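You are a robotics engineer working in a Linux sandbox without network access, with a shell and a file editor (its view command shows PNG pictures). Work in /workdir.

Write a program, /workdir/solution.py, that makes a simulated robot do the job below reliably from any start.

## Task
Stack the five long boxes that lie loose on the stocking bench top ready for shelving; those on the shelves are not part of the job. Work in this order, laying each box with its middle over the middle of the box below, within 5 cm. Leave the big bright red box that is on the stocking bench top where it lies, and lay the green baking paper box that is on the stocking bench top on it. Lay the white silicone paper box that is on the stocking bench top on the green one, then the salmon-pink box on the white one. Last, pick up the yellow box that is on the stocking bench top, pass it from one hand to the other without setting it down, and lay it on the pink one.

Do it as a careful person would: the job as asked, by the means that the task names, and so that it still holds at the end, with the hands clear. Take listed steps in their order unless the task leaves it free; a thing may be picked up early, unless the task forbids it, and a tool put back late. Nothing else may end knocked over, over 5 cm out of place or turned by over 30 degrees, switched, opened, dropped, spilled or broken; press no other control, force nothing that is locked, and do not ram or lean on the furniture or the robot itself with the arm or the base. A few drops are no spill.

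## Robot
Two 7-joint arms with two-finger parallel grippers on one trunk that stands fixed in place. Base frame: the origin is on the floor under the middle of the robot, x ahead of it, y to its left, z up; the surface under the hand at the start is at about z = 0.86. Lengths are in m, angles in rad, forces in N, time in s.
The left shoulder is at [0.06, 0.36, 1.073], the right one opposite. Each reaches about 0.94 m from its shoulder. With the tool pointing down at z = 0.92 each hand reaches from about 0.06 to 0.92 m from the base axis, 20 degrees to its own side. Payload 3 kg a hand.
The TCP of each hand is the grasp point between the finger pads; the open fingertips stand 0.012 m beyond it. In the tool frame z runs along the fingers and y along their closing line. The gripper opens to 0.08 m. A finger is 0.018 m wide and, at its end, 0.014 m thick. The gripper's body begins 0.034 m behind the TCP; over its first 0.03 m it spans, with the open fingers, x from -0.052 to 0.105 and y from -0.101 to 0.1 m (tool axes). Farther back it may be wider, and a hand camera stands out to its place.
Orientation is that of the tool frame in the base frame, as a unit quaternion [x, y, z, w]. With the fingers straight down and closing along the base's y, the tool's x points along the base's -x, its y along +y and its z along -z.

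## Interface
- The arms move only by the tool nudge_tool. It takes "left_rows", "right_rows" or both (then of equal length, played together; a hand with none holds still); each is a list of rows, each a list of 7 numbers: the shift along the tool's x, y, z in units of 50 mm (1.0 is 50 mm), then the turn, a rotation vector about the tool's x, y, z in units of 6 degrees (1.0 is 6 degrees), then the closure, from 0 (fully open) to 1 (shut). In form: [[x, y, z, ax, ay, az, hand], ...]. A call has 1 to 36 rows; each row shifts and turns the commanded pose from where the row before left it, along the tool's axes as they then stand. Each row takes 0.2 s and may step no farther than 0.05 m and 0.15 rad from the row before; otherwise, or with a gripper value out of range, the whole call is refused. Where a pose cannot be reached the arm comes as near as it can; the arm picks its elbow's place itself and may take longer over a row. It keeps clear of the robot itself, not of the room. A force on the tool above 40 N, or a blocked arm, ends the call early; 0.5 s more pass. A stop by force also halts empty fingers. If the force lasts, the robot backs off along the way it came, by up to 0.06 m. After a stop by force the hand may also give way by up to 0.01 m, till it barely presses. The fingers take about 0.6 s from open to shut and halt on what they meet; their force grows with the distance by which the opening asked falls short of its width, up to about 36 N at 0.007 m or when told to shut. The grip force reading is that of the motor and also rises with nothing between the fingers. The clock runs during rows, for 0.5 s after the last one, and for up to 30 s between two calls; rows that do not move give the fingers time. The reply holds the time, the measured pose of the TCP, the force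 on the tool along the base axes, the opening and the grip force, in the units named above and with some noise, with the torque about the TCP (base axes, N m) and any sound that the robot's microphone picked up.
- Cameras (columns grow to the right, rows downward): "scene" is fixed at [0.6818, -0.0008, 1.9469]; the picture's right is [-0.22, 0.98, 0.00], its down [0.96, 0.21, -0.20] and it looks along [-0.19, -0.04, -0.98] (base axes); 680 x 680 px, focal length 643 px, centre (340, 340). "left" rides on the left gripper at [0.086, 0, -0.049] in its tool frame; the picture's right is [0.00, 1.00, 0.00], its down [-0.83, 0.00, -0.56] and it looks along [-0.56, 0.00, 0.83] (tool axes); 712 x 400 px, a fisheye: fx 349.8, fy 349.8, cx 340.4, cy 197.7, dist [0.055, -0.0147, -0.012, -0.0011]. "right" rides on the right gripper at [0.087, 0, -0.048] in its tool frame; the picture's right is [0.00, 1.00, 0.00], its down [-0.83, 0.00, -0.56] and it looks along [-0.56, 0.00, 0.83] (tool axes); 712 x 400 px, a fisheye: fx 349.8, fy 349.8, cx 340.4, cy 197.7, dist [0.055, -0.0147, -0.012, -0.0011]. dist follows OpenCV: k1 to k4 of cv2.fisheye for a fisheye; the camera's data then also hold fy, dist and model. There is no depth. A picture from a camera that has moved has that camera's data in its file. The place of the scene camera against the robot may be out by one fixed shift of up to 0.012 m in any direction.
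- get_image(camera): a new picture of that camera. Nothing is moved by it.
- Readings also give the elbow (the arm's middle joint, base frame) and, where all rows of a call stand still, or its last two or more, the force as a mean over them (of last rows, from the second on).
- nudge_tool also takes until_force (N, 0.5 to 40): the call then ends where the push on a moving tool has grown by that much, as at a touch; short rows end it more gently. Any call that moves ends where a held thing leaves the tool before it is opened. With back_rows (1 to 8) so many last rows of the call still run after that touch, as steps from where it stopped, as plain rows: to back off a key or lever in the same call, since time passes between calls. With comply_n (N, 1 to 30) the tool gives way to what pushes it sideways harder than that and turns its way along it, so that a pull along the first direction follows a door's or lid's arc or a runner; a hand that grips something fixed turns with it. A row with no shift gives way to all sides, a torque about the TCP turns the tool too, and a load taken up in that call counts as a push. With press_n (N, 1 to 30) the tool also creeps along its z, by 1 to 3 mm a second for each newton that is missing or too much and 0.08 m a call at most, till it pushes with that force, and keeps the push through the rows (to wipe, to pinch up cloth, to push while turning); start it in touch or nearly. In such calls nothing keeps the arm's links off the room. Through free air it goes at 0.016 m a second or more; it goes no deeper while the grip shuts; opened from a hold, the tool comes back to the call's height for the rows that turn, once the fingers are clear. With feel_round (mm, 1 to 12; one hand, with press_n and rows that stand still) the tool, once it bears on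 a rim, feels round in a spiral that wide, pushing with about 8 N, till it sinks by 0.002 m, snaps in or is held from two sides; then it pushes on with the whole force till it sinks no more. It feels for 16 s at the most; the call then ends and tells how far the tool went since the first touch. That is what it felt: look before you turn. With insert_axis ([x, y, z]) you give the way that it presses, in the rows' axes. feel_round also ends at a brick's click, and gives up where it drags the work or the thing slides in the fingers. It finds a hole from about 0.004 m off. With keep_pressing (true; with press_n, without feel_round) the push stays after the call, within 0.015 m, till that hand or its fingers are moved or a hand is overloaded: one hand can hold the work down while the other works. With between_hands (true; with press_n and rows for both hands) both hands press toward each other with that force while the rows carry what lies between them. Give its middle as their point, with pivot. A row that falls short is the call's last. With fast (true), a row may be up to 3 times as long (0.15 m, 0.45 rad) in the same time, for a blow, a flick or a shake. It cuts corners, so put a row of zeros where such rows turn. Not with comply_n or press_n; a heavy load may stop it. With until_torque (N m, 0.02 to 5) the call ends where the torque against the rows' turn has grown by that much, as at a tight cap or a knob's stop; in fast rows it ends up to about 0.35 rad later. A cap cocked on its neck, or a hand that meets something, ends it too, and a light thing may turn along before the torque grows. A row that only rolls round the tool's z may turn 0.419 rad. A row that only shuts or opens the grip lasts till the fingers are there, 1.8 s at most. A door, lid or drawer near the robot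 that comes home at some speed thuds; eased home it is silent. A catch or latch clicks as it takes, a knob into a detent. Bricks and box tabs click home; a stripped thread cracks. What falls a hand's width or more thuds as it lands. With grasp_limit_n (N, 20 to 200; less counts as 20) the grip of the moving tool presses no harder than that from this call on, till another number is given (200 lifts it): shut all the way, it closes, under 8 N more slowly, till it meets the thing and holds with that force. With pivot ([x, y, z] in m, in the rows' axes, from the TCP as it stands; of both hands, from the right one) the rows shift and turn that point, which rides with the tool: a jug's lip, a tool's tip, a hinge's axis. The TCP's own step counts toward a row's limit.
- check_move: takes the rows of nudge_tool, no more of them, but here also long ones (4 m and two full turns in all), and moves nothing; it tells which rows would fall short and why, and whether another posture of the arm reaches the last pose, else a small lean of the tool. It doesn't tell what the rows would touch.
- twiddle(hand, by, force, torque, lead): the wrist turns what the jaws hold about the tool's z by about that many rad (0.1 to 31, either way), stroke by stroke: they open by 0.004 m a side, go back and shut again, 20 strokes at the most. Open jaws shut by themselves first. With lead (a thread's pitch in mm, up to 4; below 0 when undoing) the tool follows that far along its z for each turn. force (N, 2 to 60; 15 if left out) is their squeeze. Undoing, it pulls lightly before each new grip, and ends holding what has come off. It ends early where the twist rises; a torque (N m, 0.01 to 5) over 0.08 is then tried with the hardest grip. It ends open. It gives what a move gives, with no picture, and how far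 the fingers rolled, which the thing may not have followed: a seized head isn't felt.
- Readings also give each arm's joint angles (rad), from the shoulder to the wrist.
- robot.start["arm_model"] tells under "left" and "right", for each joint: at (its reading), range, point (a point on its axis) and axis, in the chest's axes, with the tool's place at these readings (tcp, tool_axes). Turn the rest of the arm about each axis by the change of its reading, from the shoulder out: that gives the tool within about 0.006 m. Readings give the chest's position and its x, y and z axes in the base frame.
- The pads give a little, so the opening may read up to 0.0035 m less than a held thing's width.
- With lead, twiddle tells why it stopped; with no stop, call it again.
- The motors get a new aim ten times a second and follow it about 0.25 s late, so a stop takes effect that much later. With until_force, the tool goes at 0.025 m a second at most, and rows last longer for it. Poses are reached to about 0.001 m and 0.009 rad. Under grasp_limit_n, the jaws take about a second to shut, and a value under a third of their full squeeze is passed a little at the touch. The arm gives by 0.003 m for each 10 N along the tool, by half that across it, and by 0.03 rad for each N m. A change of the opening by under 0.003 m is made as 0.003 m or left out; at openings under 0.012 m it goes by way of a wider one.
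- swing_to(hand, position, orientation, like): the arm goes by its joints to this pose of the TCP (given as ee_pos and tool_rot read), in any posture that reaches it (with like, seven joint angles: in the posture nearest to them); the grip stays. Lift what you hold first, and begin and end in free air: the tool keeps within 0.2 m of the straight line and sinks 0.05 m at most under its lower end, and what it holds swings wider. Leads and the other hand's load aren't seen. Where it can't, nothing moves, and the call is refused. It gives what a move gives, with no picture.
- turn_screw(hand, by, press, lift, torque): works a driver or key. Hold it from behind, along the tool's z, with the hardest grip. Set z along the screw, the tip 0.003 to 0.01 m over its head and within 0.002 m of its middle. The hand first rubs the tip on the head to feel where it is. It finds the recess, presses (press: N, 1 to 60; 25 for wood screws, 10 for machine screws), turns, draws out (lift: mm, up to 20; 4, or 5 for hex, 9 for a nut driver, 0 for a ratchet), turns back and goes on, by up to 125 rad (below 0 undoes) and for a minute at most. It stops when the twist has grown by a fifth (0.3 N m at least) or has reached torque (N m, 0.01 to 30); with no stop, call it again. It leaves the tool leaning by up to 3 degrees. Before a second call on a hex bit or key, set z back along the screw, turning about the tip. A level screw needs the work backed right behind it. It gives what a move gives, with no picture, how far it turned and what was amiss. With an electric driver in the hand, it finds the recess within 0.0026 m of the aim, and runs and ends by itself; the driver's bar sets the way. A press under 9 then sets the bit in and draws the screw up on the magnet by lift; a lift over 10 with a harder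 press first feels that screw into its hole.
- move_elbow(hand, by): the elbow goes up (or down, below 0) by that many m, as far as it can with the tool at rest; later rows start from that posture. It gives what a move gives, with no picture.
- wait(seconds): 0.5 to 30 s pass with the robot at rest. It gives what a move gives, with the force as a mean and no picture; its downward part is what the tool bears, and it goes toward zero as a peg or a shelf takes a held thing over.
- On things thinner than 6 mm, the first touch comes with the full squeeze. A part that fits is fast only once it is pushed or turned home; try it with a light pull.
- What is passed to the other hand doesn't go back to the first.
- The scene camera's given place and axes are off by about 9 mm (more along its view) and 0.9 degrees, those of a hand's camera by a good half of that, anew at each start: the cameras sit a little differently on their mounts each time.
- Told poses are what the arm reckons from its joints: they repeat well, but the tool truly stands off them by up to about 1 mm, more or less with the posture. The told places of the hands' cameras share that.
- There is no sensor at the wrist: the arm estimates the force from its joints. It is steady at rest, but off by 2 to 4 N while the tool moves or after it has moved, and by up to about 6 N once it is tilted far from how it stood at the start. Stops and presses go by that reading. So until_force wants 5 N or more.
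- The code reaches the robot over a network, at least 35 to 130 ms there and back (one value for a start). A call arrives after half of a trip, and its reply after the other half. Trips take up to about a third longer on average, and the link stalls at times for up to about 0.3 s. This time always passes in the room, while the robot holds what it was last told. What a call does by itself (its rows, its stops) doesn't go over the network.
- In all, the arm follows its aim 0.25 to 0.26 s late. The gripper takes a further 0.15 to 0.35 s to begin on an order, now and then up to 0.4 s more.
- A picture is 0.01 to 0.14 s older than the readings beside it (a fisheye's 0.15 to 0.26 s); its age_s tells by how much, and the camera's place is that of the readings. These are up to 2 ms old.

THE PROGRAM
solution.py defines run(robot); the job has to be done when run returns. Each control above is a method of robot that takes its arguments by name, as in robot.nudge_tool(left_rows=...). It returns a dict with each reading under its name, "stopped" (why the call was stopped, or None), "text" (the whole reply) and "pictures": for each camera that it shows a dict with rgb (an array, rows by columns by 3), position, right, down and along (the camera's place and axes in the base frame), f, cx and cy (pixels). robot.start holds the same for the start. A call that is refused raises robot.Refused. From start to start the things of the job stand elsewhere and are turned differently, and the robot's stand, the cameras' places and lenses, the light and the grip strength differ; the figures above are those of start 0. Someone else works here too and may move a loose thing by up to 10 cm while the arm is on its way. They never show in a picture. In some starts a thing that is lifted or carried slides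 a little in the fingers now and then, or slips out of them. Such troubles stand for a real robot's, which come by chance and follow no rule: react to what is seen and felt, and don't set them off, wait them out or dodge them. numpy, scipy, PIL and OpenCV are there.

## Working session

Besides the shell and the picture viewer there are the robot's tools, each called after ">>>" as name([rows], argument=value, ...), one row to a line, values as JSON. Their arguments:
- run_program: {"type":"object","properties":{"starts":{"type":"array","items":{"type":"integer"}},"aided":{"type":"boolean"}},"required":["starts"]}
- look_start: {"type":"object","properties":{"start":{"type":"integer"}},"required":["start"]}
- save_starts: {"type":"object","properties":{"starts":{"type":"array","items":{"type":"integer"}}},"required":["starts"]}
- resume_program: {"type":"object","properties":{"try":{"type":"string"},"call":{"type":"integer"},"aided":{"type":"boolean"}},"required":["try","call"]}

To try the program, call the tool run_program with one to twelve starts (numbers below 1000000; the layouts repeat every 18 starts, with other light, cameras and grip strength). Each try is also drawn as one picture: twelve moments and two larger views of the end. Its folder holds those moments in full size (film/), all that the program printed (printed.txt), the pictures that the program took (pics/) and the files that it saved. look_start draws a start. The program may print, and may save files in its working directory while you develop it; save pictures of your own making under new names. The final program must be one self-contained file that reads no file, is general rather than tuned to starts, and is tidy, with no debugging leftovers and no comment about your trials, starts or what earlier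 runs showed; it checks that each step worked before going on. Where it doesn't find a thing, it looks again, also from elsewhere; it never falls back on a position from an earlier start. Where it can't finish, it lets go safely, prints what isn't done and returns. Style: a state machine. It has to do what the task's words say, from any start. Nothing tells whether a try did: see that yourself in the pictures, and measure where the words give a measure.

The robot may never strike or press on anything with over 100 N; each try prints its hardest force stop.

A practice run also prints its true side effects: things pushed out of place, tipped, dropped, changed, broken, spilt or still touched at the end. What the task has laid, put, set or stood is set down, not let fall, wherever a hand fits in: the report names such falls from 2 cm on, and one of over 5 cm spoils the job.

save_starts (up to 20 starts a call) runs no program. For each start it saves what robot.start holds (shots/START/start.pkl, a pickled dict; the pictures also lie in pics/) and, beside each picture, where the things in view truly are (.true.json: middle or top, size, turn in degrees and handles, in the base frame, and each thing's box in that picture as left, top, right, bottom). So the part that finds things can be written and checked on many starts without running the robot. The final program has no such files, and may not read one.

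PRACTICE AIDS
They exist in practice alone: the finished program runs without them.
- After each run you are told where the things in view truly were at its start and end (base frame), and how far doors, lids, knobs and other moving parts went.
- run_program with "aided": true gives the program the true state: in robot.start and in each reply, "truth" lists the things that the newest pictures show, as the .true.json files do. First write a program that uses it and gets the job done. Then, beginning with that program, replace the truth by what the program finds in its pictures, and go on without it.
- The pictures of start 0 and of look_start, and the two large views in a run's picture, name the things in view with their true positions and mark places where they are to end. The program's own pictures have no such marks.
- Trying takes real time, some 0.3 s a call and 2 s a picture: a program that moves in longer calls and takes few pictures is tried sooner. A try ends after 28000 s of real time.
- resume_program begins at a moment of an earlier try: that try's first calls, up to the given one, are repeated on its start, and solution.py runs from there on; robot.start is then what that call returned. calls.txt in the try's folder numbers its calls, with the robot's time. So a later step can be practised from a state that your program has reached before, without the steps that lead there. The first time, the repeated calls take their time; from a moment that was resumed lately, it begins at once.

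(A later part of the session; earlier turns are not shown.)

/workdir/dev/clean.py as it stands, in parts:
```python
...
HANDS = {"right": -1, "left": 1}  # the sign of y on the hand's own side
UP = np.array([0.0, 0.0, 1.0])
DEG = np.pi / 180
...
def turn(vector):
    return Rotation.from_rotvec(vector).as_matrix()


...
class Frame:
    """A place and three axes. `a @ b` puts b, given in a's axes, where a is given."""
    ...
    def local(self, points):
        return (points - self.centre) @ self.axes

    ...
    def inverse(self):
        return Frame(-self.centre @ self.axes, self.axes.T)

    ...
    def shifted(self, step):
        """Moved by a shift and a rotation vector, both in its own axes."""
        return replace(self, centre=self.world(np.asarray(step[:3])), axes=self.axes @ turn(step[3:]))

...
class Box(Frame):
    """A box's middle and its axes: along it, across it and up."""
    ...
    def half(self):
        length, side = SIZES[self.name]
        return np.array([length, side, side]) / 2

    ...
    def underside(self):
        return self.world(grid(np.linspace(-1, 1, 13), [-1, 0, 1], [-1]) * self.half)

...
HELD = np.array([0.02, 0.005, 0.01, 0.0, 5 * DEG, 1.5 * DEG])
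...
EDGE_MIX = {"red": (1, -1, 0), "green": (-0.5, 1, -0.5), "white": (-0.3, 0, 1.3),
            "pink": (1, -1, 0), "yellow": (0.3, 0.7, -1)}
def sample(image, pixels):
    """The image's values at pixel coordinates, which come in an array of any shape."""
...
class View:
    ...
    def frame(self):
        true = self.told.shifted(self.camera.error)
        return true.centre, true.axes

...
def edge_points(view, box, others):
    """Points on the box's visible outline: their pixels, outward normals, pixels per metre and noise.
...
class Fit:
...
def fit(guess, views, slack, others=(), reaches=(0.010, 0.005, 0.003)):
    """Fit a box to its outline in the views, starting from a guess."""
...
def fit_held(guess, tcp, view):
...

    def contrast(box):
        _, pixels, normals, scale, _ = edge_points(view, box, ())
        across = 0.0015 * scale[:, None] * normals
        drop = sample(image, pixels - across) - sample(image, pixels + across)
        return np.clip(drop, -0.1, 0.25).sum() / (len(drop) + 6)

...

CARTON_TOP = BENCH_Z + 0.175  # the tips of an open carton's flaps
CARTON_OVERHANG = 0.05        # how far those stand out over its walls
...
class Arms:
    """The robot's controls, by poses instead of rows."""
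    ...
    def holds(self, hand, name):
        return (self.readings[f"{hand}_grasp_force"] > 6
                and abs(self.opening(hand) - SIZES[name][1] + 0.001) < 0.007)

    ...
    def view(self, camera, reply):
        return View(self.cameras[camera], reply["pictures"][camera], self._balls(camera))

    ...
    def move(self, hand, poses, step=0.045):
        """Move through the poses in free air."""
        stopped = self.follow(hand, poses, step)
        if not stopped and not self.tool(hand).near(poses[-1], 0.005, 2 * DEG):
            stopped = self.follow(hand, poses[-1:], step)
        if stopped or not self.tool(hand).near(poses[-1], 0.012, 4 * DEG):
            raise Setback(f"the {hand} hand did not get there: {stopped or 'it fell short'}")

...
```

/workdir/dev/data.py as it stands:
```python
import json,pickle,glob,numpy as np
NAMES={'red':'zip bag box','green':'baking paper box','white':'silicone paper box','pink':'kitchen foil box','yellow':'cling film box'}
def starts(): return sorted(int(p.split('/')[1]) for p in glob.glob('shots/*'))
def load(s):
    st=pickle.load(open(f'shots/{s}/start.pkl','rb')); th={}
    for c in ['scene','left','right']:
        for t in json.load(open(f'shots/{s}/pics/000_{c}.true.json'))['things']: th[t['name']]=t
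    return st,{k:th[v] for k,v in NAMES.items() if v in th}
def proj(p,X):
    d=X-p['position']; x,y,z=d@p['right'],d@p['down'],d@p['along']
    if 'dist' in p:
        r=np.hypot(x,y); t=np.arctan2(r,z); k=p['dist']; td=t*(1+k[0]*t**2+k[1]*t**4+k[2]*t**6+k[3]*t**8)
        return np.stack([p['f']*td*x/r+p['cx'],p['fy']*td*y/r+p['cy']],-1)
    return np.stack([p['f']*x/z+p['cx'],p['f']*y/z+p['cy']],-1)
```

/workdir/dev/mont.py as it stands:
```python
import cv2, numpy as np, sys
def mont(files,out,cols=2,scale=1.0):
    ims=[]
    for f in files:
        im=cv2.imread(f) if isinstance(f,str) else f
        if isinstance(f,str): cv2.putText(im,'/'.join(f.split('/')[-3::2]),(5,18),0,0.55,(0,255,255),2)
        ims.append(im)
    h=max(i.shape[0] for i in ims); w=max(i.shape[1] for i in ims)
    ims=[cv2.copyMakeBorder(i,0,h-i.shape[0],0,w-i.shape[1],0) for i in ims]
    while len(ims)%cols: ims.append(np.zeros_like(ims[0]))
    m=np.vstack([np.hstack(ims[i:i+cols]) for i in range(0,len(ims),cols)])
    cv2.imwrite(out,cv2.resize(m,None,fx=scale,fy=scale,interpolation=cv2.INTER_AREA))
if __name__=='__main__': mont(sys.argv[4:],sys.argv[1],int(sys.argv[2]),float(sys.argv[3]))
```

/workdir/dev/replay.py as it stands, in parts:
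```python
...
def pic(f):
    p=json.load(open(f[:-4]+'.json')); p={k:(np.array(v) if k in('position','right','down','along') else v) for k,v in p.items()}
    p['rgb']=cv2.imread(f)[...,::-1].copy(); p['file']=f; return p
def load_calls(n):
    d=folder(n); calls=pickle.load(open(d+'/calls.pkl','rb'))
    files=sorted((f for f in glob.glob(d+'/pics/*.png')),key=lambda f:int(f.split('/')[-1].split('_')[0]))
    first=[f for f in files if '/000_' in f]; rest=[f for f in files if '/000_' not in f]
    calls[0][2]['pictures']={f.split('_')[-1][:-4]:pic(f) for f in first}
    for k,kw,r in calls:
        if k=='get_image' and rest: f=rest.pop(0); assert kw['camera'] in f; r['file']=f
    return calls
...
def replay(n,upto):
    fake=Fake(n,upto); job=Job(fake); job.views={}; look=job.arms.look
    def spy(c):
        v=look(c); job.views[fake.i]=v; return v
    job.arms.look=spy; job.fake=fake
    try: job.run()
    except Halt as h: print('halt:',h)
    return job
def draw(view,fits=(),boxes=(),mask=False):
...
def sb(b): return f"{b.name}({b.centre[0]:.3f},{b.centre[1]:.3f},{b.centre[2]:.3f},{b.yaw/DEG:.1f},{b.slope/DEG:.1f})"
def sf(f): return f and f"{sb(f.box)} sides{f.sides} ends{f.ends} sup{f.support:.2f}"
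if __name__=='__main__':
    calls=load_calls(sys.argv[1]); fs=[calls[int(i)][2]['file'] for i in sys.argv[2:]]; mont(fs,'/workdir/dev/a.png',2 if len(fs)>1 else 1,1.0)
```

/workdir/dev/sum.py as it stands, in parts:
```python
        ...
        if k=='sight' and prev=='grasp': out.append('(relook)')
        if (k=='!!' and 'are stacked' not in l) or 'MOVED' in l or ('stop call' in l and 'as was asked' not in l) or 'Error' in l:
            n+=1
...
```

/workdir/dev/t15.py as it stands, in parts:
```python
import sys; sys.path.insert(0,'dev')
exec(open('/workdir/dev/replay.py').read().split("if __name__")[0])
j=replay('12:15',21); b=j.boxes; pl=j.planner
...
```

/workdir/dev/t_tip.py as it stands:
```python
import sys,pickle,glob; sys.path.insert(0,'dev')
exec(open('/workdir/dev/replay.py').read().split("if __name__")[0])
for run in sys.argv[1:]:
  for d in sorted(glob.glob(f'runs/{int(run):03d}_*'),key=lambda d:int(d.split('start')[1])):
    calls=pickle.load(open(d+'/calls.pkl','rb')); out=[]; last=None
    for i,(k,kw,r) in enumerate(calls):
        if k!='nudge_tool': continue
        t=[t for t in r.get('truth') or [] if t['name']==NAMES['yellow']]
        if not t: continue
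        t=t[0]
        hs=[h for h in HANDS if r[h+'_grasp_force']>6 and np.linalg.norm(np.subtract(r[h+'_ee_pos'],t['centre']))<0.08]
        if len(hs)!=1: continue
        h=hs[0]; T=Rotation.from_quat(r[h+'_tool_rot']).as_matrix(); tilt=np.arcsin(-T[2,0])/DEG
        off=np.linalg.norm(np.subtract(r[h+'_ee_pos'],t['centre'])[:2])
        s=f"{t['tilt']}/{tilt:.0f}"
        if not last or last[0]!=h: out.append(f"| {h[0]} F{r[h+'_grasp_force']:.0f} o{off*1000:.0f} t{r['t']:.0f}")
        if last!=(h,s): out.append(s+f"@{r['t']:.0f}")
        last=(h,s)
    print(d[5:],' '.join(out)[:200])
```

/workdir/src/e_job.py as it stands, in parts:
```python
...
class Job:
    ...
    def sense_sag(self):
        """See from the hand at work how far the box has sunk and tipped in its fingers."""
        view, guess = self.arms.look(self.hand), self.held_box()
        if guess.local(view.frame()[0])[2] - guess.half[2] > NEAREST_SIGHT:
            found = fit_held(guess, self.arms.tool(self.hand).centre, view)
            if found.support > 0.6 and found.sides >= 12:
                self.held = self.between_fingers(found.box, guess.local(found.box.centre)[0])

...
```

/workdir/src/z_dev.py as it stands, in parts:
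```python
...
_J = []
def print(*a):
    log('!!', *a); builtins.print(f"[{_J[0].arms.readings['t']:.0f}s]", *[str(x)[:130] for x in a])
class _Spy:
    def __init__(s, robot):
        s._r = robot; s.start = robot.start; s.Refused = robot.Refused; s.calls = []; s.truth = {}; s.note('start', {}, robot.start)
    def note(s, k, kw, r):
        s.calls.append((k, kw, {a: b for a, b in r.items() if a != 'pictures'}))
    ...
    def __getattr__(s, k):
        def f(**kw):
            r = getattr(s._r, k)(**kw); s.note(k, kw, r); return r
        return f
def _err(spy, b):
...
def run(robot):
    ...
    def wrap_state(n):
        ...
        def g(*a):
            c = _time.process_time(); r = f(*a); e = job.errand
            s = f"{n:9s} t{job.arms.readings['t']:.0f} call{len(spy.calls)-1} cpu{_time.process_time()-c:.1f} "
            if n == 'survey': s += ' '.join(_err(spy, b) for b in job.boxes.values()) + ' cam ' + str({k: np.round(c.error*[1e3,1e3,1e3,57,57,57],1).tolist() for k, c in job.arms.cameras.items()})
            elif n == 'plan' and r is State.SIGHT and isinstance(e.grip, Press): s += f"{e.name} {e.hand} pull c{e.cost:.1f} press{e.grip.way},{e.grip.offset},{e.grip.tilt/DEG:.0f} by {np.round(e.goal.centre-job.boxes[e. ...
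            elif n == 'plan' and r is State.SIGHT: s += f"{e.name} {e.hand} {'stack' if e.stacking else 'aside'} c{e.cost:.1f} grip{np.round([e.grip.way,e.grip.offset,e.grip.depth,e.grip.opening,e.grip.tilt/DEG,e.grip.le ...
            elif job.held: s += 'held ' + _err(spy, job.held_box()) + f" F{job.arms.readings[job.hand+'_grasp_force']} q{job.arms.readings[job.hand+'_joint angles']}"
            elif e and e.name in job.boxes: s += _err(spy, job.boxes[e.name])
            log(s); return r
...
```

```bash
cd /workdir && python3 dev/sum.py 14 | grep -v '^ *$' | cut -c1-200; python3 dev/t_tip.py 14; grep -n -B4 -A3 'sat badly' runs/014_start10/log.txt | cut -c1-220
```

```text
014_start2 gR[0,.019,.08,0,0] wR pL[.02,.023,.08,0,0] yL[.047,.018,.08,14.0,0]
      err survey:3/1/1/0.5 sight:1/1/1/0.3 grasp:1/0/5/0.7 aim:1/1/5/0.4 verify:3/1/1/0.5 pass_over:2/0/5/0.3
014_start7 wR>[.02,.015,.08,0,0] gR wR pR yL[.047,.018,.08,14.0,0]
      err survey:3/2/2/0.5 sight:2/0/1/0.4 grasp:4/1/3/0.5 verify:3/1/1/0.4 aim:1/0/2/0.4 pass_over:0/0/3/0.2
014_start10 gR[0,.015,.08,0,0] wR 
      !! Setback in grasp: the white box sat badly in the fingers
      wR pL yL[.047,.018,.08,14.0,0]
      err survey:1/1/1/0.6 sight:2/1/1/0.5 grasp:1/1/1/0.5 aim:1/0/4/0.2 verify:1/1/1/0.2 pass_over:2/0/5/0.1
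014_start11 gR wL pL yR[.047,.018,.08,14.0,0]
      err survey:2/1/1/0.4 sight:3/2/1/0.3 grasp:1/1/1/0.5 aim:4/1/5/0.2 verify:2/1/1/0.2 pass_over:4/1/5/0.1
014_start14 gR wR[0,.023,.08,0,5] 
      stop call 36 stopped in row 10 (right hand): the held thing left the tool; the commanded pose is now th at [0.8278, -0.327, 1.0481] F [0.0, 1.5, -0.9]
      !! Setback in aim: the right hand did not get there: stopped in row 10 (right hand): the held thing left the tool; the commanded pose is now the measured one
      wR pL> (relook) pR 
      stop call 94 stopped in row 5 (right hand): the held thing left the tool; the commanded pose is now the at [0.556, -0.1006, 0.937] F [-0.7, 1.3, -1.0]
      !! Setback in aim: the right hand did not get there: stopped in row 5 (right hand): the held thing left the tool; the commanded pose is now the measured one
      pR yL[.047,.018,.08,14.0,0]
      err survey:7/6/1/1 sight:3/3/1/0.5 grasp:3/3/3/0.5 aim:2/1/3/0.4 verify:2/1/1/0.4 pass_over:3/1/4/0
014_start15 wR>[0,.015,.08,0,-5.0] gR wR[0,.019,.08,0,0] pR[.038,.023,.08,0,0] yL[.047,.018,.08,14.0,0] 
      stop call 110 stopped in row 16 (right hand): the held thing left the tool; the commanded pose is now th at [0.4993, -0.4261, 1.0358] F [-1.3, -1.4, -0.4]
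      !! Setback in aim: the right hand did not get there: stopped in row 16 (right hand): the held thing left the tool; the commanded pose is now the measured one
      yR 
      stop call 127 stopped in row 4 (right hand): the held thing left the tool; the commanded pose is now the at [0.4966, -0.3877, 1.0702] F [-2.1, -1.8, 0.4]
      !! Setback in lay: the right hand did not get there: stopped in row 4 (right hand): the held thing left the tool; the commanded pose is now the measured one
      yR~c1.1_press-1,0,0_by_[-0.04__0.02__0.__] 
      MOVED yellow call 136 t 238.2 [0.534, -0.385, 0.885] -88.0 -> [0.501, -0.368, 0.885] -88.0 tilt 0 L [0.3689, 0.5806, 1.1985] R [0.5082, -0.366, 0.922]
      yR
      err survey:2/1/2/0.5 sight:2/1/1/0.6 grasp:1/2/2/0.8 verify:2/1/1/0.5 aim:2/1/1/0.8 pass_over:0/1/5/0.1
014_start2 | l F18 o50 t120 0/14@120 | r F18 o38 t141 0/14@141 1/13@152 0/13@160
014_start7 | l F16 o43 t158 0/14@158 1/14@165 | r F17 o46 t179 1/14@179 3/13@191 0/13@199
014_start10 | l F18 o44 t154 0/14@154 | r F19 o43 t177 0/14@177 1/13@189 0/13@197
014_start11 | r F19 o48 t131 0/14@131 1/14@136 | l F19 o41 t148 1/15@148 0/14@162
014_start14 | l F19 o48 t215 0/14@215 | r F19 o40 t235 0/14@235 1/12@247 0/12@256
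014_start15 | l F20 o48 t162 0/14@162 | r F20 o40 t180 0/14@180 0/0@209
8-verify    t43 call26 cpu0.1 g(0.603,-0.128,0.951,88,0.0)e[1,0,0,0.2,t0]
9-plan      t43 call26 cpu0.0 white right stack c0.5 grip[-1.0, 0.0, 0.023, 0.08, 0.0, 0.0] goal [ 0.603 -0.128  1.005] 88 meet None
10-sight     t45 call28 cpu0.8 w(0.782,-0.197,0.885,78,0.0)e[2,1,0,-0.5,t0]
11-   stop call 36 stopped in row 14 (right hand): the force on the tool changed by as much as was asked; the at [0.7825, -0.1965, 0.8875] F [-2.1, -2.0, -0.7]
12:!! Setback in grasp: the white box sat badly in the fingers
13-recover   t67 call40 cpu0.0 w(0.782,-0.199,0.893,78,5.7)e[1,0,8,-0.3,t0]
14-survey    t71 call42 cpu1.3 r(0.603,-0.128,0.891,-91,0.0)e[-1,0,0,-0.5,t0] g(0.603,-0.128,0.951,88,0.0)e[1,0,0,0.2,t0] y(0.517,0.292,0.885,44,0.0)e[0,1,0,-0.6,t0] p(0.755,0.231,0.887,-90,0.0)e[-1,0,-1,-0.2,t0] w(0.782
15-plan      t71 call42 cpu0.0 white right stack c0.5 grip[-1.0, 0.0, 0.023, 0.08, 0.0, 0.0] goal [ 0.603 -0.128  1.005] 88 meet None
```

```bash
cd /workdir && cat > dev/t1.py <<'E'
import sys; sys.path.insert(0,'dev')
exec(open('/workdir/dev/replay.py').read().split("if __name__")[0])
log=[]
_fh=fit_held
def fit_held(g,t,v):
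    f=_fh(g,t,v); log.append((g,f,v)); return f
j=replay('14:10',62)
ims=[]
for g,f,v in log:
    print(sb(g),sf(f))
    if g.name=='white': ims.append(draw(v,[f],[g]))
mont(ims[:4],'dev/a.png',2,0.8)
E
python3 dev/t1.py
```

```text
Setback in grasp: the white box sat badly in the fingers
halt: limit
green(0.469,-0.142,0.919,78.2,0.1) green(0.468,-0.142,0.919,78.2,0.2) sides19 ends0 sup1.00
green(0.473,-0.125,0.991,88.2,0.2) green(0.472,-0.125,0.991,88.4,0.3) sides19 ends0 sup1.00
green(0.603,-0.128,0.991,88.4,0.2) green(0.602,-0.128,0.991,88.4,0.3) sides19 ends0 sup1.00
white(0.782,-0.197,0.915,77.7,0.3) white(0.777,-0.199,0.923,79.8,5.8) sides13 ends0 sup0.93
white(0.782,-0.197,0.915,77.7,0.1) white(0.781,-0.197,0.915,77.6,0.1) sides15 ends0 sup0.88
white(0.762,-0.134,1.046,88.2,0.3) white(0.761,-0.134,1.046,88.1,0.2) sides14 ends0 sup0.82
white(0.602,-0.128,1.046,88.2,0.2) white(0.602,-0.128,1.046,87.9,0.3) sides16 ends0 sup0.94
```

View /workdir/dev/a.png

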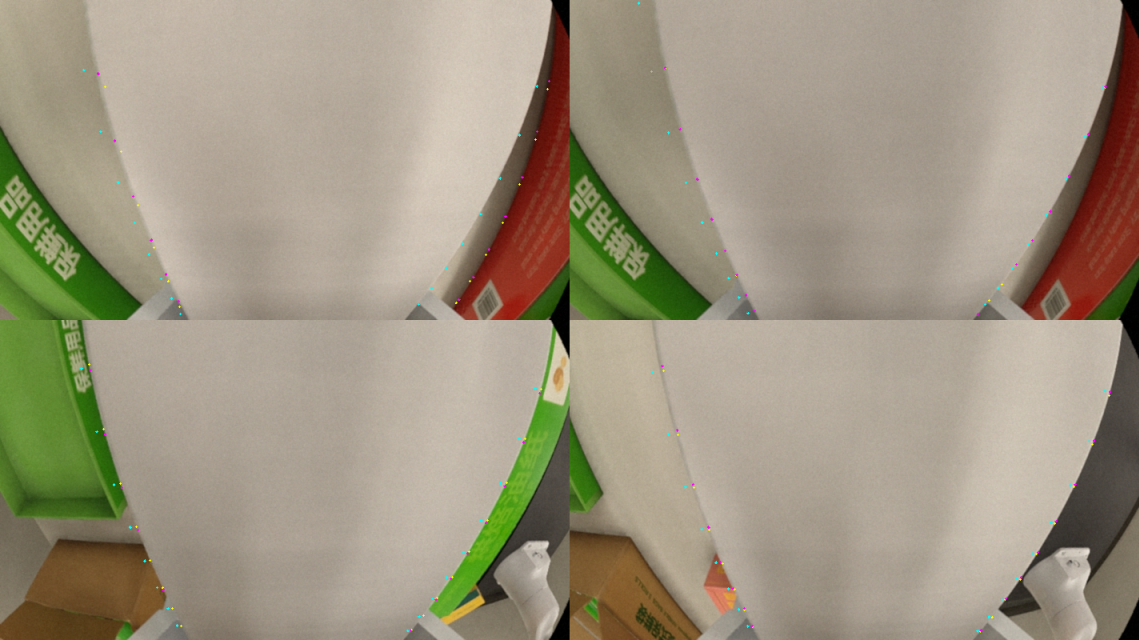

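```bash
cd /workdir && cat > dev/t_hold.py <<'E'
import sys,ast,re,os; sys.path.insert(0,'dev')
exec(open('/workdir/dev/replay.py').read().split("if __name__")[0])
class R:
    def __init__(s,st): s.start=st
def cases(runs):
  for run in runs:
    for d in sorted(glob.glob(f'runs/{run:03d}_*')):
        key=f"{run}:{d.split('start')[1]}"; calls=load_calls(key)[:260]; a=Arms(R(calls[0][2]))
        for h in HANDS: a.view(h,calls[0][2])
        m=re.findall(r"cam (\{.*\})",open(d+'/log.txt').read())[-1]
        for k,e in ast.literal_eval(m).items(): a.cameras[k].error=np.array(e)/[1e3,1e3,1e3,57,57,57]
        for i,(k,kw,r) in enumerate(calls):
            if k=='nudge_tool': a.readings=r
            if k=='get_image' and kw['camera']!='scene' and 'file' in r:
                h=kw['camera']; v=a.view(h,{'pictures':{h:pic(r['file'])}}); tool=a.tool(h)
                for t in r.get('truth') or []:
                    for n,nm in NAMES.items():
                        if t['name']==nm and a.holds(h,n) and np.linalg.norm(tool.centre-t['centre'])<0.07 and t['tilt']==0:
                            b=Box(np.array(t['centre']),turn(t['yaw']*DEG*UP),n)
                            if b.local(v.frame()[0])[2]-b.half[2]>0.021: yield key,i,b,tool,v
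if __name__=='__main__':
    C=list(cases([11,12,14])); print(len(C)); rng=np.random.default_rng(0)
    for label,sink,tip in (('still',0,0),('slid',0.008,5*DEG)):
        res=[]
        for key,i,b,tool,v in C:
            hinge=Frame(tool.centre,b.axes); s=sink*rng.uniform(0,1.5); t=tip*rng.uniform(-1.5,1.5)
            g=hinge.shifted([0,0,s,0,t,0])@hinge.inverse()@b
            f=fit_held(g,tool.centre,v); ok=f.support>0.6 and f.sides>=12; e=f.box if ok else g
            err=np.abs(e.underside()[:,2]-b.foot).max(); res.append((err,ok))
            if err>0.012 and label=='still' or err>0.02: print('  ',label,key,i,b.name,ok,f'{err:.3f}',sf(f))
        res=np.array(res); print(label,'ok',res[:,1].mean().round(2),'err pct',np.percentile(res[:,0],[50,90,97,100]).round(4))
E
time python3 dev/t_hold.py 2>&1 | tail -30
```

```text
250
   still 11:5 40 white True 0.013 white(0.591,-0.292,1.038,90.4,1.0) sides13 ends0 sup0.87
   still 12:12 40 white True 0.012 white(0.543,-0.293,1.038,-89.6,0.7) sides17 ends0 sup0.89
   still 12:6 40 white True 0.024 white(0.643,-0.301,1.045,-89.9,2.9) sides13 ends0 sup0.72
   still 14:15 57 white True 0.013 white(0.658,-0.386,1.053,91.5,1.7) sides13 ends0 sup0.72
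still ok 0.97 err pct [0.0011 0.0029 0.0101 0.0237]
   slid 12:6 40 white True 0.020 white(0.643,-0.290,1.046,-89.6,1.5) sides12 ends0 sup0.75
   slid 14:11 41 white True 0.021 white(0.545,-0.082,1.060,-90.2,2.1) sides12 ends0 sup0.67
   slid 14:2 40 white False 0.028 white(0.591,-0.195,1.041,-78.5,7.4) sides10 ends0 sup0.45
slid ok 0.97 err pct [0.0013 0.0045 0.0151 0.0275]
real	6m1.069s
user	5m57.889s
sys	0m2.434s
```

```bash
cd /workdir && cat > dev/t_hold2.py <<'E'
import sys; sys.argv=['x']
exec(open('/workdir/dev/t_hold.py').read().split("if __name__=='__main__':\n    C=")[0])
C=[c for c in cases([11,12,14]) if c[2].name=='white']; print(len(C),flush=True)
def fh(guess,tcp,view,cap,pen,reaches,absolute):
    image = view.rgb @ np.float32(EDGE_MIX[guess.name])
    def slid(aside, sink, tip):
        hinge = Frame(tcp, guess.axes)
        return hinge.shifted([0, aside, -sink, 0, tip, 0]) @ hinge.inverse() @ guess
    def drops(move):
        _, pixels, normals, scale, _ = edge_points(view, slid(*move), ())
        across = 0.0015 * scale[:, None] * normals
        return sample(image, pixels - across) - sample(image, pixels + across)
    key=id(guess)
    if key not in cache: cache[key]=[(m,drops(m)) for m in product((-0.0025, 0, 0.0025), np.arange(-0.006, 0.022, 0.003), np.arange(-14, 15, 2) * DEG)]
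    def sc(md):
        m,d=md; d=np.abs(d) if absolute else d
        return np.clip(d,-0.4*cap,cap).sum()/cap/(len(d)+6)-pen*(abs(m[1])/0.003+abs(m[2])/(2*DEG))
    return fit(slid(*max(cache[key],key=sc)[0]),[view],HELD,reaches=reaches)
cache={}; rng=np.random.default_rng(0); G={}
for label,sink,tip in (('still',0.001,0.3*DEG),('slid',0.008,5*DEG)):
    G[label]=[]
    for key,i,b,tool,v in C:
        hinge=Frame(tool.centre,b.axes); G[label].append(hinge.shifted([0,0,sink*rng.uniform(0,1.5),0,tip*rng.uniform(-1.5,1.5),0])@hinge.inverse()@b)
for cap,pen,reaches,ab in [(0.25,0,(.003,.002,.0015),0),(0.25,0.015,(.002,.0015),0),(0.1,0.015,(.002,.0015),0),(0.1,0.03,(.002,.0015),0),(0.1,0.015,(.002,.0015),1),(0.1,0.03,(.002,.0015),1)]:
    out=''
    for label in G:
        res=[]
        for g,(key,i,b,tool,v) in zip(G[label],C):
            f=fh(g,tool.centre,v,cap,pen,reaches,ab); ok=f.support>0.75 and f.sides>=12; e=f.box if ok else g
            res.append((np.abs(e.underside()[:,2]-b.foot).max(),ok))
        res=np.array(res); out+=f" {label} ok{res[:,1].mean():.2f} {np.percentile(res[:,0],[50,90,97,100]).round(4)}"
    print(cap,pen,reaches,ab,out,flush=True)
E
time timeout 560 python3 dev/t_hold2.py 2>&1 | tail -30
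```

```text
62
0.25 0 (0.003, 0.002, 0.0015) 0  still ok0.84 [0.0019 0.0113 0.0163 0.0242] slid ok0.76 [0.0024 0.0162 0.0233 0.0238]
0.25 0.015 (0.002, 0.0015) 0  still ok0.76 [0.0017 0.0065 0.0103 0.0127] slid ok0.76 [0.0024 0.0168 0.0237 0.0319]
0.1 0.015 (0.002, 0.0015) 0  still ok0.84 [0.0016 0.0035 0.0073 0.0113] slid ok0.81 [0.0023 0.0154 0.0242 0.0319]
0.1 0.03 (0.002, 0.0015) 0  still ok0.81 [0.0016 0.0033 0.0073 0.0113] slid ok0.84 [0.0023 0.0144 0.0242 0.0319]
0.1 0.015 (0.002, 0.0015) 1  still ok0.74 [0.0019 0.0057 0.0114 0.0143] slid ok0.74 [0.0033 0.0209 0.0277 0.0299]
0.1 0.03 (0.002, 0.0015) 1  still ok0.76 [0.0018 0.0048 0.0102 0.0143] slid ok0.73 [0.0035 0.0232 0.028  0.0319]
real	2m5.120s
user	2m3.621s
sys	0m1.236s
```

```bash
cd /workdir && python3 - <<'E'
def sub(f,a,b):
    s=open(f).read(); assert s.count(a)==1,(f,a,s.count(a)); open(f,'w').write(s.replace(a,b))
V='src/b_vision.py'
s=open(V).read(); i=s.index('    def contrast(box):'); j=s.index('CARTON_TOP = ')
s=s[:i]+'''    def merit(move):
        """The share of the outline that is borne out; of two that are alike, the smaller move wins."""
        _, pixels, normals, scale, _ = edge_points(view, slid(*move), ())
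        across = 0.0015 * scale[:, None] * normals
        drop = sample(image, pixels - across) - sample(image, pixels + across)
        return np.clip(drop / 0.1, -0.4, 1).sum() / (len(drop) + 6) - 6 * abs(move[1]) - 0.5 * abs(move[2])

    moves = product((-0.0025, 0, 0.0025), np.arange(-0.006, 0.022, 0.003), np.arange(-14, 15, 2) * DEG)
    return fit(slid(*max(moves, key=merit)), [view], HELD, reaches=(0.002, 0.0015))


'''+s[j:]
open(V,'w').write(s)
sub('src/e_job.py','if found.support > 0.6 and found.sides >= 12:','if found.support > 0.75 and found.sides >= 12:')
Z='src/z_dev.py'
sub(Z,"_J = []\n","_J = []\n_INJECT = 0\n")
sub(Z,"s.truth = {}; s.note('start', {}, robot.start)","s.truth = {}; s.note('start', {}, robot.start)\n        s.rng = np.random.default_rng(int(np.asarray(robot.start['pictures']['scene']['rgb']).sum())); s.budget = _INJECT; s.state = ''")
sub(Z,"""            r = getattr(s._r, k)(**kw); s.note(k, kw, r); return r
""","""            j = _J[0] if _J else None; key = j and j.held and j.hand + '_rows'; hit = False
            if k == 'nudge_tool' and s.budget and key in kw and 'until_force' not in kw and len(kw[key]) >= 7 and kw[key][0][6] == 1:
                rows = kw[key]; side = sum(np.hypot(r[0], r[1]) for r in rows) * 0.05
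                if side > 0.1 and s.rng.random() < {'lay': 0.35, 'aim': 0.15, 'pass_over': 0.15}.get(s.state, 0):
                    n = int(s.rng.integers(1, len(rows) - 4)); s.budget -= 1; hit = True
                    kw = {**kw, key: rows[:n] + [[*r[:6], 0.0] for r in rows[n:n + 3]]}
            r = getattr(s._r, k)(**kw)
            if hit: r['stopped'] = f'injected in row {n} of {len(rows)}'
            s.note(k, kw, r)
            if hit: log('   FELL', j.held.name, {a: b for a, b in (s.truth.get(j.held.name) or {}).items() if a in ('centre', 'yaw', 'tilt')})
            return r
""")
sub(Z,"c = _time.process_time(); r = f(*a)","spy.state = n; c = _time.process_time(); r = f(*a)")
sub('dev/sum.py',"or 'MOVED' in l or ('stop call' in l and 'as was asked' not in l)","or 'MOVED' in l or 'FELL' in l or ('stop call' in l and 'as was asked' not in l)")
sub('dev/sum.py',"if (k=='!!' and 'are stacked' not in l)","if (k=='!!' and 'are stacked' not in l and 'get there: injected' not in l and 'get there: stopped in' not in l)")
sub('dev/sum.py',"if n<7:","if n<10:")
E
cat > dev/build.sh <<'E'
#!/bin/bash
cd /workdir; cat src/[a-e]_*.py > dev/clean.py
if [ "$1" = clean ]; then cp dev/clean.py solution.py; else cat dev/clean.py src/z_dev.py | sed "s/^_INJECT = 0/_INJECT = ${1:-0}/" > solution.py; fi
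python3 -m py_compile solution.py && wc -l solution.py
E
dev/build.sh 3
```

```text
1717 solution.py
```

>>> run_program(starts=[18,19,21,23,24,26], aided=true)

```text
start 18: the program ran to its end; ended at 311 s after 188 calls; force stops 0; side effects: none; picture: runs/015_start18/film.png
truly, at the start (base frame, m): baking paper box middle [0.465, -0.147, 0.889], turned -93.0 degrees; zip bag box middle [0.67, -0.251, 0.891], turned 78.0 degrees; silicone paper box middle [0.832, -0.12, 0.885], turned -97.0 degrees; kitchen foil box middle [0.755, 0.23, 0.888], turned -90.0 degrees; cling film box middle [0.525, 0.251, 0.885], turned 77.0 degrees; front carton flap middle [0.894, 0.205, 1.007], turned to 128.0 degrees (shut 0.0, open 150.0); delivery note middle [0.71, 0.42, 0.86], turned -94.0 degrees; rubber stamp middle [0.83, 0.415, 0.899], turned -82.0 degrees; ink pad middle [0.52, 0.55, 0.868], turned -90.0 degrees; handle bag roll middle [0.952, 0.207, 0.89], turned -90.0 degrees; handle bag roll middle [0.979, 0.207, 0.935], turned -90.0 degrees; left carton flap middle [1.005, 0.376, 1.011], turned to 108.0 degrees (shut 0.0, open 150.0)
truly, at the end (base frame, m): baking paper box middle [0.673, -0.247, 0.95], turned -101.0 degrees; zip bag box middle [0.67, -0.251, 0.891], turned 78.0 degrees; silicone paper box middle [0.675, -0.25, 1.004], turned -101.0 degrees; kitchen foil box middle [0.674, -0.253, 1.057], turned -100.0 degrees; cling film box middle [0.675, -0.254, 1.109], turned 79.0 degrees; ink pad middle [0.52, 0.55, 0.868], turned -90.0 degrees; sponge middle [0.52, 0.7, 0.876]
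truly, parts that move: front carton flap turns from 0 (shut) to 150 (open) degrees: 128 at the start, 128 to 128.1 on the way, 128.1 at the end; left carton flap turns from 0 (shut) to 150 (open) degrees: 108 at the start, 108 to 108 on the way, 108 at the end; right carton flap turns from 0 (shut) to 150 (open) degrees: 112 at the start, 112 to 112 on the way, 112 at the end; right cupboard door turns from 0 (shut) to 105 (open) degrees: 0 at the start, 0 to 0 on the way, 0 at the end; clear key slides from 0 (shut) to 4 (open) mm: -0 at the start, -0 to -0 on the way, -0 at the end; print key slides from 0 (shut) to 4 (open) mm: -0 at the start, -0 to -0 on the way, -0 at the end
[28s] Setback in lay: the right hand did not get there: injected in row 1 of 12
[84s] Setback in lay: the right hand did not get there: injected in row 1 of 11
[209s] Setback in lay: the right hand did not get there: injected in row 4 of 13
[311s] The five boxes are stacked.

start 19: the program ran to its end; ended at 250 s after 146 calls; force stops 0; side effects: foil spare tipped; picture: runs/015_start19/film.png
truly, at the start (base frame, m): baking paper box middle [0.413, -0.263, 0.889], turned -94.0 degrees; zip bag box middle [0.566, -0.36, 0.891], turned 94.0 degrees; silicone paper box middle [0.709, -0.268, 0.885], turned -87.0 degrees; kitchen foil box middle [0.705, 0.18, 0.888], turned -90.0 degrees; cling film box middle [0.467, 0.108, 0.885], turned 6.0 degrees; front carton flap middle [0.844, 0.155, 1.007], turned to 128.0 degrees (shut 0.0, open 150.0); right carton flap middle [0.955, -0.019, 1.01], turned to 112.0 degrees (shut 0.0, open 150.0); handle bag roll middle [0.929, 0.157, 0.935], turned -90.0 degrees; handle bag roll middle [0.902, 0.157, 0.89],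 turned -90.0 degrees; delivery note middle [0.66, 0.37, 0.86], turned -94.0 degrees
truly, at the end (base frame, m): baking paper box middle [0.568, -0.36, 0.951], turned -86.0 degrees; zip bag box middle [0.566, -0.36, 0.891], turned 94.0 degrees; silicone paper box middle [0.567, -0.366, 1.004], turned -86.0 degrees; kitchen foil box middle [0.569, -0.367, 1.057], turned -86.0 degrees; cling film box middle [0.567, -0.352, 1.109], turned 95.0 degrees; sponge middle [0.47, 0.65, 0.876]; ink pad middle [0.47, 0.5, 0.868], turned -90.0 degrees
truly, parts that move: front carton flap turns from 0 (shut) to 150 (open) degrees: 128 at the start, 128 to 128 on the way, 128 at the end; right carton flap turns from 0 (shut) to 150 (open) degrees: 112 at the start, 112 to 112 on the way, 112 at the end; left carton flap turns from 0 (shut) to 150 (open) degrees: 108 at the start, 108 to 108 on the way, 108 at the end; clear key slides from 0 (shut) to 4 (open) mm: -0 at the start, -0 to -0 on the way, -0 at the end; back carton flap turns from 0 (shut) to 150 (open) degrees: 102 at the start, 102 to 102 on the way, 102 at the end; station power switch turns from -12 (shut) to 12 (open) degrees: 12 at the start, 12 to 12 on the way, 12 at the end
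[92s] Setback in lay: the left hand did not get there: injected in row 2 of 10
[126s] Setback in lay: the right hand did not get there: injected in row 8 of 13
[250s] The five boxes are stacked.

start 21: the program ran to its end; ended at 503 s after 306 calls; force stops 0; side effects: box white was dropped, not set down; picture: runs/015_start21/film.png
truly, at the start (base frame, m): baking paper box middle [0.487, -0.232, 0.889], turned -66.0 degrees; zip bag box middle [0.684, -0.181, 0.891], turned 88.0 degrees; silicone paper box middle [0.79, -0.2, 0.885], turned -90.0 degrees; kitchen foil box middle [0.755, 0.18, 0.888], turned -90.0 degrees; cling film box middle [0.499, 0.217, 0.885], turned 107.0 degrees; front carton flap middle [0.894, 0.155, 1.007], turned to 128.0 degrees (shut 0.0, open 150.0); delivery note middle [0.71, 0.37, 0.86], turned -94.0 degrees; rubber stamp middle [0.83, 0.365, 0.899], turned -82.0 degrees
truly, at the end (base frame, m): baking paper box middle [0.684, -0.18, 0.951], turned -92.0 degrees; zip bag box middle [0.683, -0.181, 0.891], turned 88.0 degrees; silicone paper box middle [0.741, -0.183, 0.885], turned -92.0 degrees; kitchen foil box middle [0.755, 0.18, 0.888], turned -90.0 degrees; cling film box middle [0.499, 0.217, 0.885], turned 107.0 degrees; sponge middle [0.52, 0.65, 0.876]; ink pad middle [0.52, 0.5, 0.868], turned -90.0 degrees
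truly, parts that move: front carton flap turns from 0 (shut) to 150 (open) degrees: 128 at the start, 128 to 128 on the way, 128 at the end; right carton flap turns from 0 (shut) to 150 (open) degrees: 112 at the start, 112 to 112 on the way, 112 at the end; right cupboard door turns from 0 (shut) to 105 (open) degrees: 0 at the start, 0 to 0 on the way, 0 at the end; kitchen scale tare button slides from 0 (shut) to 2 (open) mm: -0 at the start, -0 to -0 on the way, -0 at the end; print key slides from 0 (shut) to 4 (open) mm: -0 at the start, -0 to -0 on the way, -0 at the end; clear key slides from 0 (shut) to 4 (open) mm: -0 at the start, -0 to -0 on the way, -0 at the end; station power switch turns from -12 (shut) to 12 (open) degrees: 12 at the start, 12 to 12 on the way, 12 at the end; label printer lid turns from 0 (shut) to 95 (open) degrees: -0 at the start, -0 to -0 on the way, -0 at the end
[83s] Setback in lay: the right hand did not get there: injected in row 4 of 9
[121s] Setback in plan: the white box is not to be seen
[153s] Setback in plan: the white box is not to be seen
[184s] Setback in plan: the white box is not to be seen
[216s] Setback in plan: the white box is not to be seen
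[248s] Setback in plan: the white box is not to be seen
[280s] Setback in plan: the white box is not to be seen
[311s] Setback in plan: the white box is not to be seen
[343s] Setback in plan: the white box is not to be seen
[375s] Setback in plan: the white box is not to be seen
[407s] Setback in plan: the white box is not to be seen
[439s] Setback in plan: the white box is not to be seen
[471s] Setback in plan: the white box is not to be seen
[503s] Setback in plan: the white box is not to be seen
[503s] Not done. Not seen to be stacked: white, pink, yellow

start 23: the program ran to its end; ended at 221 s after 132 calls; force stops 0; side effects: none; picture: runs/015_start23/film.png
truly, at the start (base frame, m): baking paper box middle [0.447, -0.324, 0.889], turned 110.0 degrees; zip bag box middle [0.593, -0.29, 0.891], turned -90.0 degrees; silicone paper box middle [0.759, -0.269, 0.885], turned 89.0 degrees; kitchen foil box middle [0.705, 0.08, 0.888], turned -90.0 degrees; cling film box middle [0.498, 0.028, 0.885], turned -40.0 degrees; front carton flap middle [0.844, 0.055, 1.007], turned to 128.0 degrees (shut 0.0, open 150.0); delivery note middle [0.66, 0.27, 0.86], turned -94.0 degrees; rubber stamp middle [0.78, 0.265, 0.899], turned -82.0 degrees; handle bag roll middle [0.929, 0.057, 0.935], turned -90.0 degrees; handle bag roll middle [0.902, 0.057, 0.89], turned -90.0 degrees
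truly, at the end (base frame, m): baking paper box middle [0.593, -0.289, 0.951], turned 90.0 degrees; zip bag box middle [0.593, -0.29, 0.891], turned -90.0 degrees; silicone paper box middle [0.593, -0.29, 1.004], turned 90.0 degrees; kitchen foil box middle [0.592, -0.288, 1.057], turned -90.0 degrees; cling film box middle [0.593, -0.288, 1.109], turned -90.0 degrees; sponge middle [0.47, 0.55, 0.876]; ink pad middle [0.47, 0.4, 0.868], turned -90.0 degrees
truly, parts that move: front carton flap turns from 0 (shut) to 150 (open) degrees: 128 at the start, 128 to 128 on the way, 128 at the end; right carton flap turns from 0 (shut) to 150 (open) degrees: 112 at the start, 112 to 112 on the way, 112 at the end; back carton flap turns from 0 (shut) to 150 (open) degrees: 102 at the start, 102 to 102 on the way, 102 at the end; left carton flap turns from 0 (shut) to 150 (open) degrees: 108 at the start, 108 to 108 on the way, 108 at the end; clear key slides from 0 (shut) to 4 (open) mm: -0 at the start, -0 to -0 on the way, -0 at the end; top bench drawer slides from 0 (shut) to 400 (open) mm: 0 at the start, 0 to 0 on the way, 0 at the end; print key slides from 0 (shut) to 4 (open) mm: -0 at the start, -0 to -0 on the way, -0 at the end; right cupboard door turns from 0 (shut) to 105 (open) degrees: 0 at the start, 0 to 0 on the way, 0 at the end
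[152s] Setback in lay: the right hand did not get there: injected in row 6 of 12
[220s] The five boxes are stacked.

start 24: the program ran to its end; ended at 490 s after 295 calls; force stops 3, the hardest at 40 N; side effects: bench box broken; bench box is still touched; bench box was dropped, not set down; picture: runs/015_start24/film.png
truly, at the start (base frame, m): baking paper box middle [0.437, -0.3, 0.889], turned 86.0 degrees; zip bag box middle [0.643, -0.29, 0.891], turned -90.0 degrees; silicone paper box middle [0.81, -0.329, 0.885], turned -105.0 degrees; kitchen foil box middle [0.755, 0.08, 0.888], turned -90.0 degrees; cling film box middle [0.531, 0.171, 0.885], turned -73.0 degrees
truly, at the end (base frame, m): baking paper box middle [0.644, -0.29, 0.95], turned 90.0 degrees; zip bag box middle [0.643, -0.29, 0.891], turned -90.0 degrees; silicone paper box middle [0.645, -0.29, 1.004], turned -90.0 degrees; kitchen foil box middle [0.644, -0.291, 1.057], turned -90.0 degrees; cling film box middle [0.481, -0.295, 0.885], turned -90.0 degrees; sponge middle [0.52, 0.55, 0.876]; ink pad middle [0.52, 0.4, 0.868], turned -90.0 degrees
truly, parts that move: right cupboard door turns from 0 (shut) to 105 (open) degrees: 0 at the start, 0 to 0 on the way, 0 at the end; right carton flap turns from 0 (shut) to 150 (open) degrees: 112 at the start, 112 to 112 on the way, 112 at the end; front carton flap turns from 0 (shut) to 150 (open) degrees: 128 at the start, 128 to 128 on the way, 128 at the end; left carton flap turns from 0 (shut) to 150 (open) degrees: 108 at the start, 108 to 108 on the way, 108 at the end; clear key slides from 0 (shut) to 4 (open) mm: -0 at the start, -0 to -0 on the way, -0 at the end; top bench drawer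 slides from 0 (shut) to 400 (open) mm: 0 at the start, 0 to 0 on the way, 0 at the end; print key slides from 0 (shut) to 4 (open) mm: -0 at the start, -0 to -0 on the way, -0 at the end; station power switch turns from -12 (shut) to 12 (open) degrees: 12 at the start, 12 to 12 on the way, 12 at the end
[158s] Setback in lay: the right hand did not get there: injected in row 5 of 13
[202s] Setback in sight: the yellow box is not where it was
[217s] Setback in sight: the yellow box is not where it was
[233s] Setback in sight: the yellow box is not where it was
[248s] Setback in sight: the yellow box is not where it was
[264s] Setback in sight: the yellow box is not where it was
[307s] Setback in lay: the yellow box did not come to rest where it should
[311s] Setback in lay: the right hand did not get there: stopped in row 12 (right hand): the held thing left the tool; the commanded pose
[328s] Setback in sight: the yellow box is not where it was
[352s] Setback in sight: the yellow box is not where it was
[384s] Setback in lay: the right hand did not get there: injected in row 6 of 13
[422s] Setback in sight: the yellow box is not where it was
[437s] Setback in sight: the yellow box is not where it was
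[480s] Setback in lay: the yellow box did not come to rest where it should
[490s] Setback in clearing the hands: the yellow box did not come to rest where it should
[490s] Not done. Not seen to be stacked: yellow

start 26: the program ran to its end; ended at 186 s after 105 calls; force stops 0; side effects: none; picture: runs/015_start26/film.png
truly, at the start (base frame, m): baking paper box middle [0.454, -0.048, 0.889], turned -96.0 degrees; zip bag box middle [0.659, -0.098, 0.891], turned -109.0 degrees; silicone paper box middle [0.824, -0.125, 0.885], turned 102.0 degrees; kitchen foil box middle [0.755, 0.28, 0.888], turned -90.0 degrees; cling film box middle [0.477, 0.332, 0.885], turned -69.0 degrees; front carton flap middle [0.894, 0.255, 1.007], turned to 128.0 degrees (shut 0.0, open 150.0); delivery note middle [0.71, 0.47, 0.86], turned -94.0 degrees
truly, at the end (base frame, m): baking paper box middle [0.661, -0.098, 0.951], turned -109.0 degrees; zip bag box middle [0.659, -0.098, 0.891], turned -109.0 degrees; silicone paper box middle [0.659, -0.097, 1.004], turned 71.0 degrees; kitchen foil box middle [0.659, -0.092, 1.057], turned -108.0 degrees; cling film box middle [0.659, -0.092, 1.109], turned -108.0 degrees; ink pad middle [0.52, 0.6, 0.868], turned -90.0 degrees; sponge middle [0.52, 0.75, 0.876]
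truly, parts that move: front carton flap turns from 0 (shut) to 150 (open) degrees: 128 at the start, 128 to 128 on the way, 128 at the end; right cupboard door turns from 0 (shut) to 105 (open) degrees: 0 at the start, 0 to 0 on the way, 0 at the end; right carton flap turns from 0 (shut) to 150 (open) degrees: 112 at the start, 112 to 112 on the way, 112 at the end; left carton flap turns from 0 (shut) to 150 (open) degrees: 108 at the start, 108 to 108 on the way, 108 at the end; clear key slides from 0 (shut) to 4 (open) mm: -0 at the start, -0 to -0 on the way, -0 at the end; back carton flap turns from 0 (shut) to 150 (open) degrees: 102 at the start, 102 to 102 on the way, 102 at the end; station power switch turns from -12 (shut) to 12 (open) degrees: 12 at the start, 12 to 12 on the way, 12 at the end; top bench drawer slides from 0 (shut) to 400 (open) mm: 0 at the start, 0 to 0 on the way, 0 at the end
[186s] The five boxes are stacked.
```

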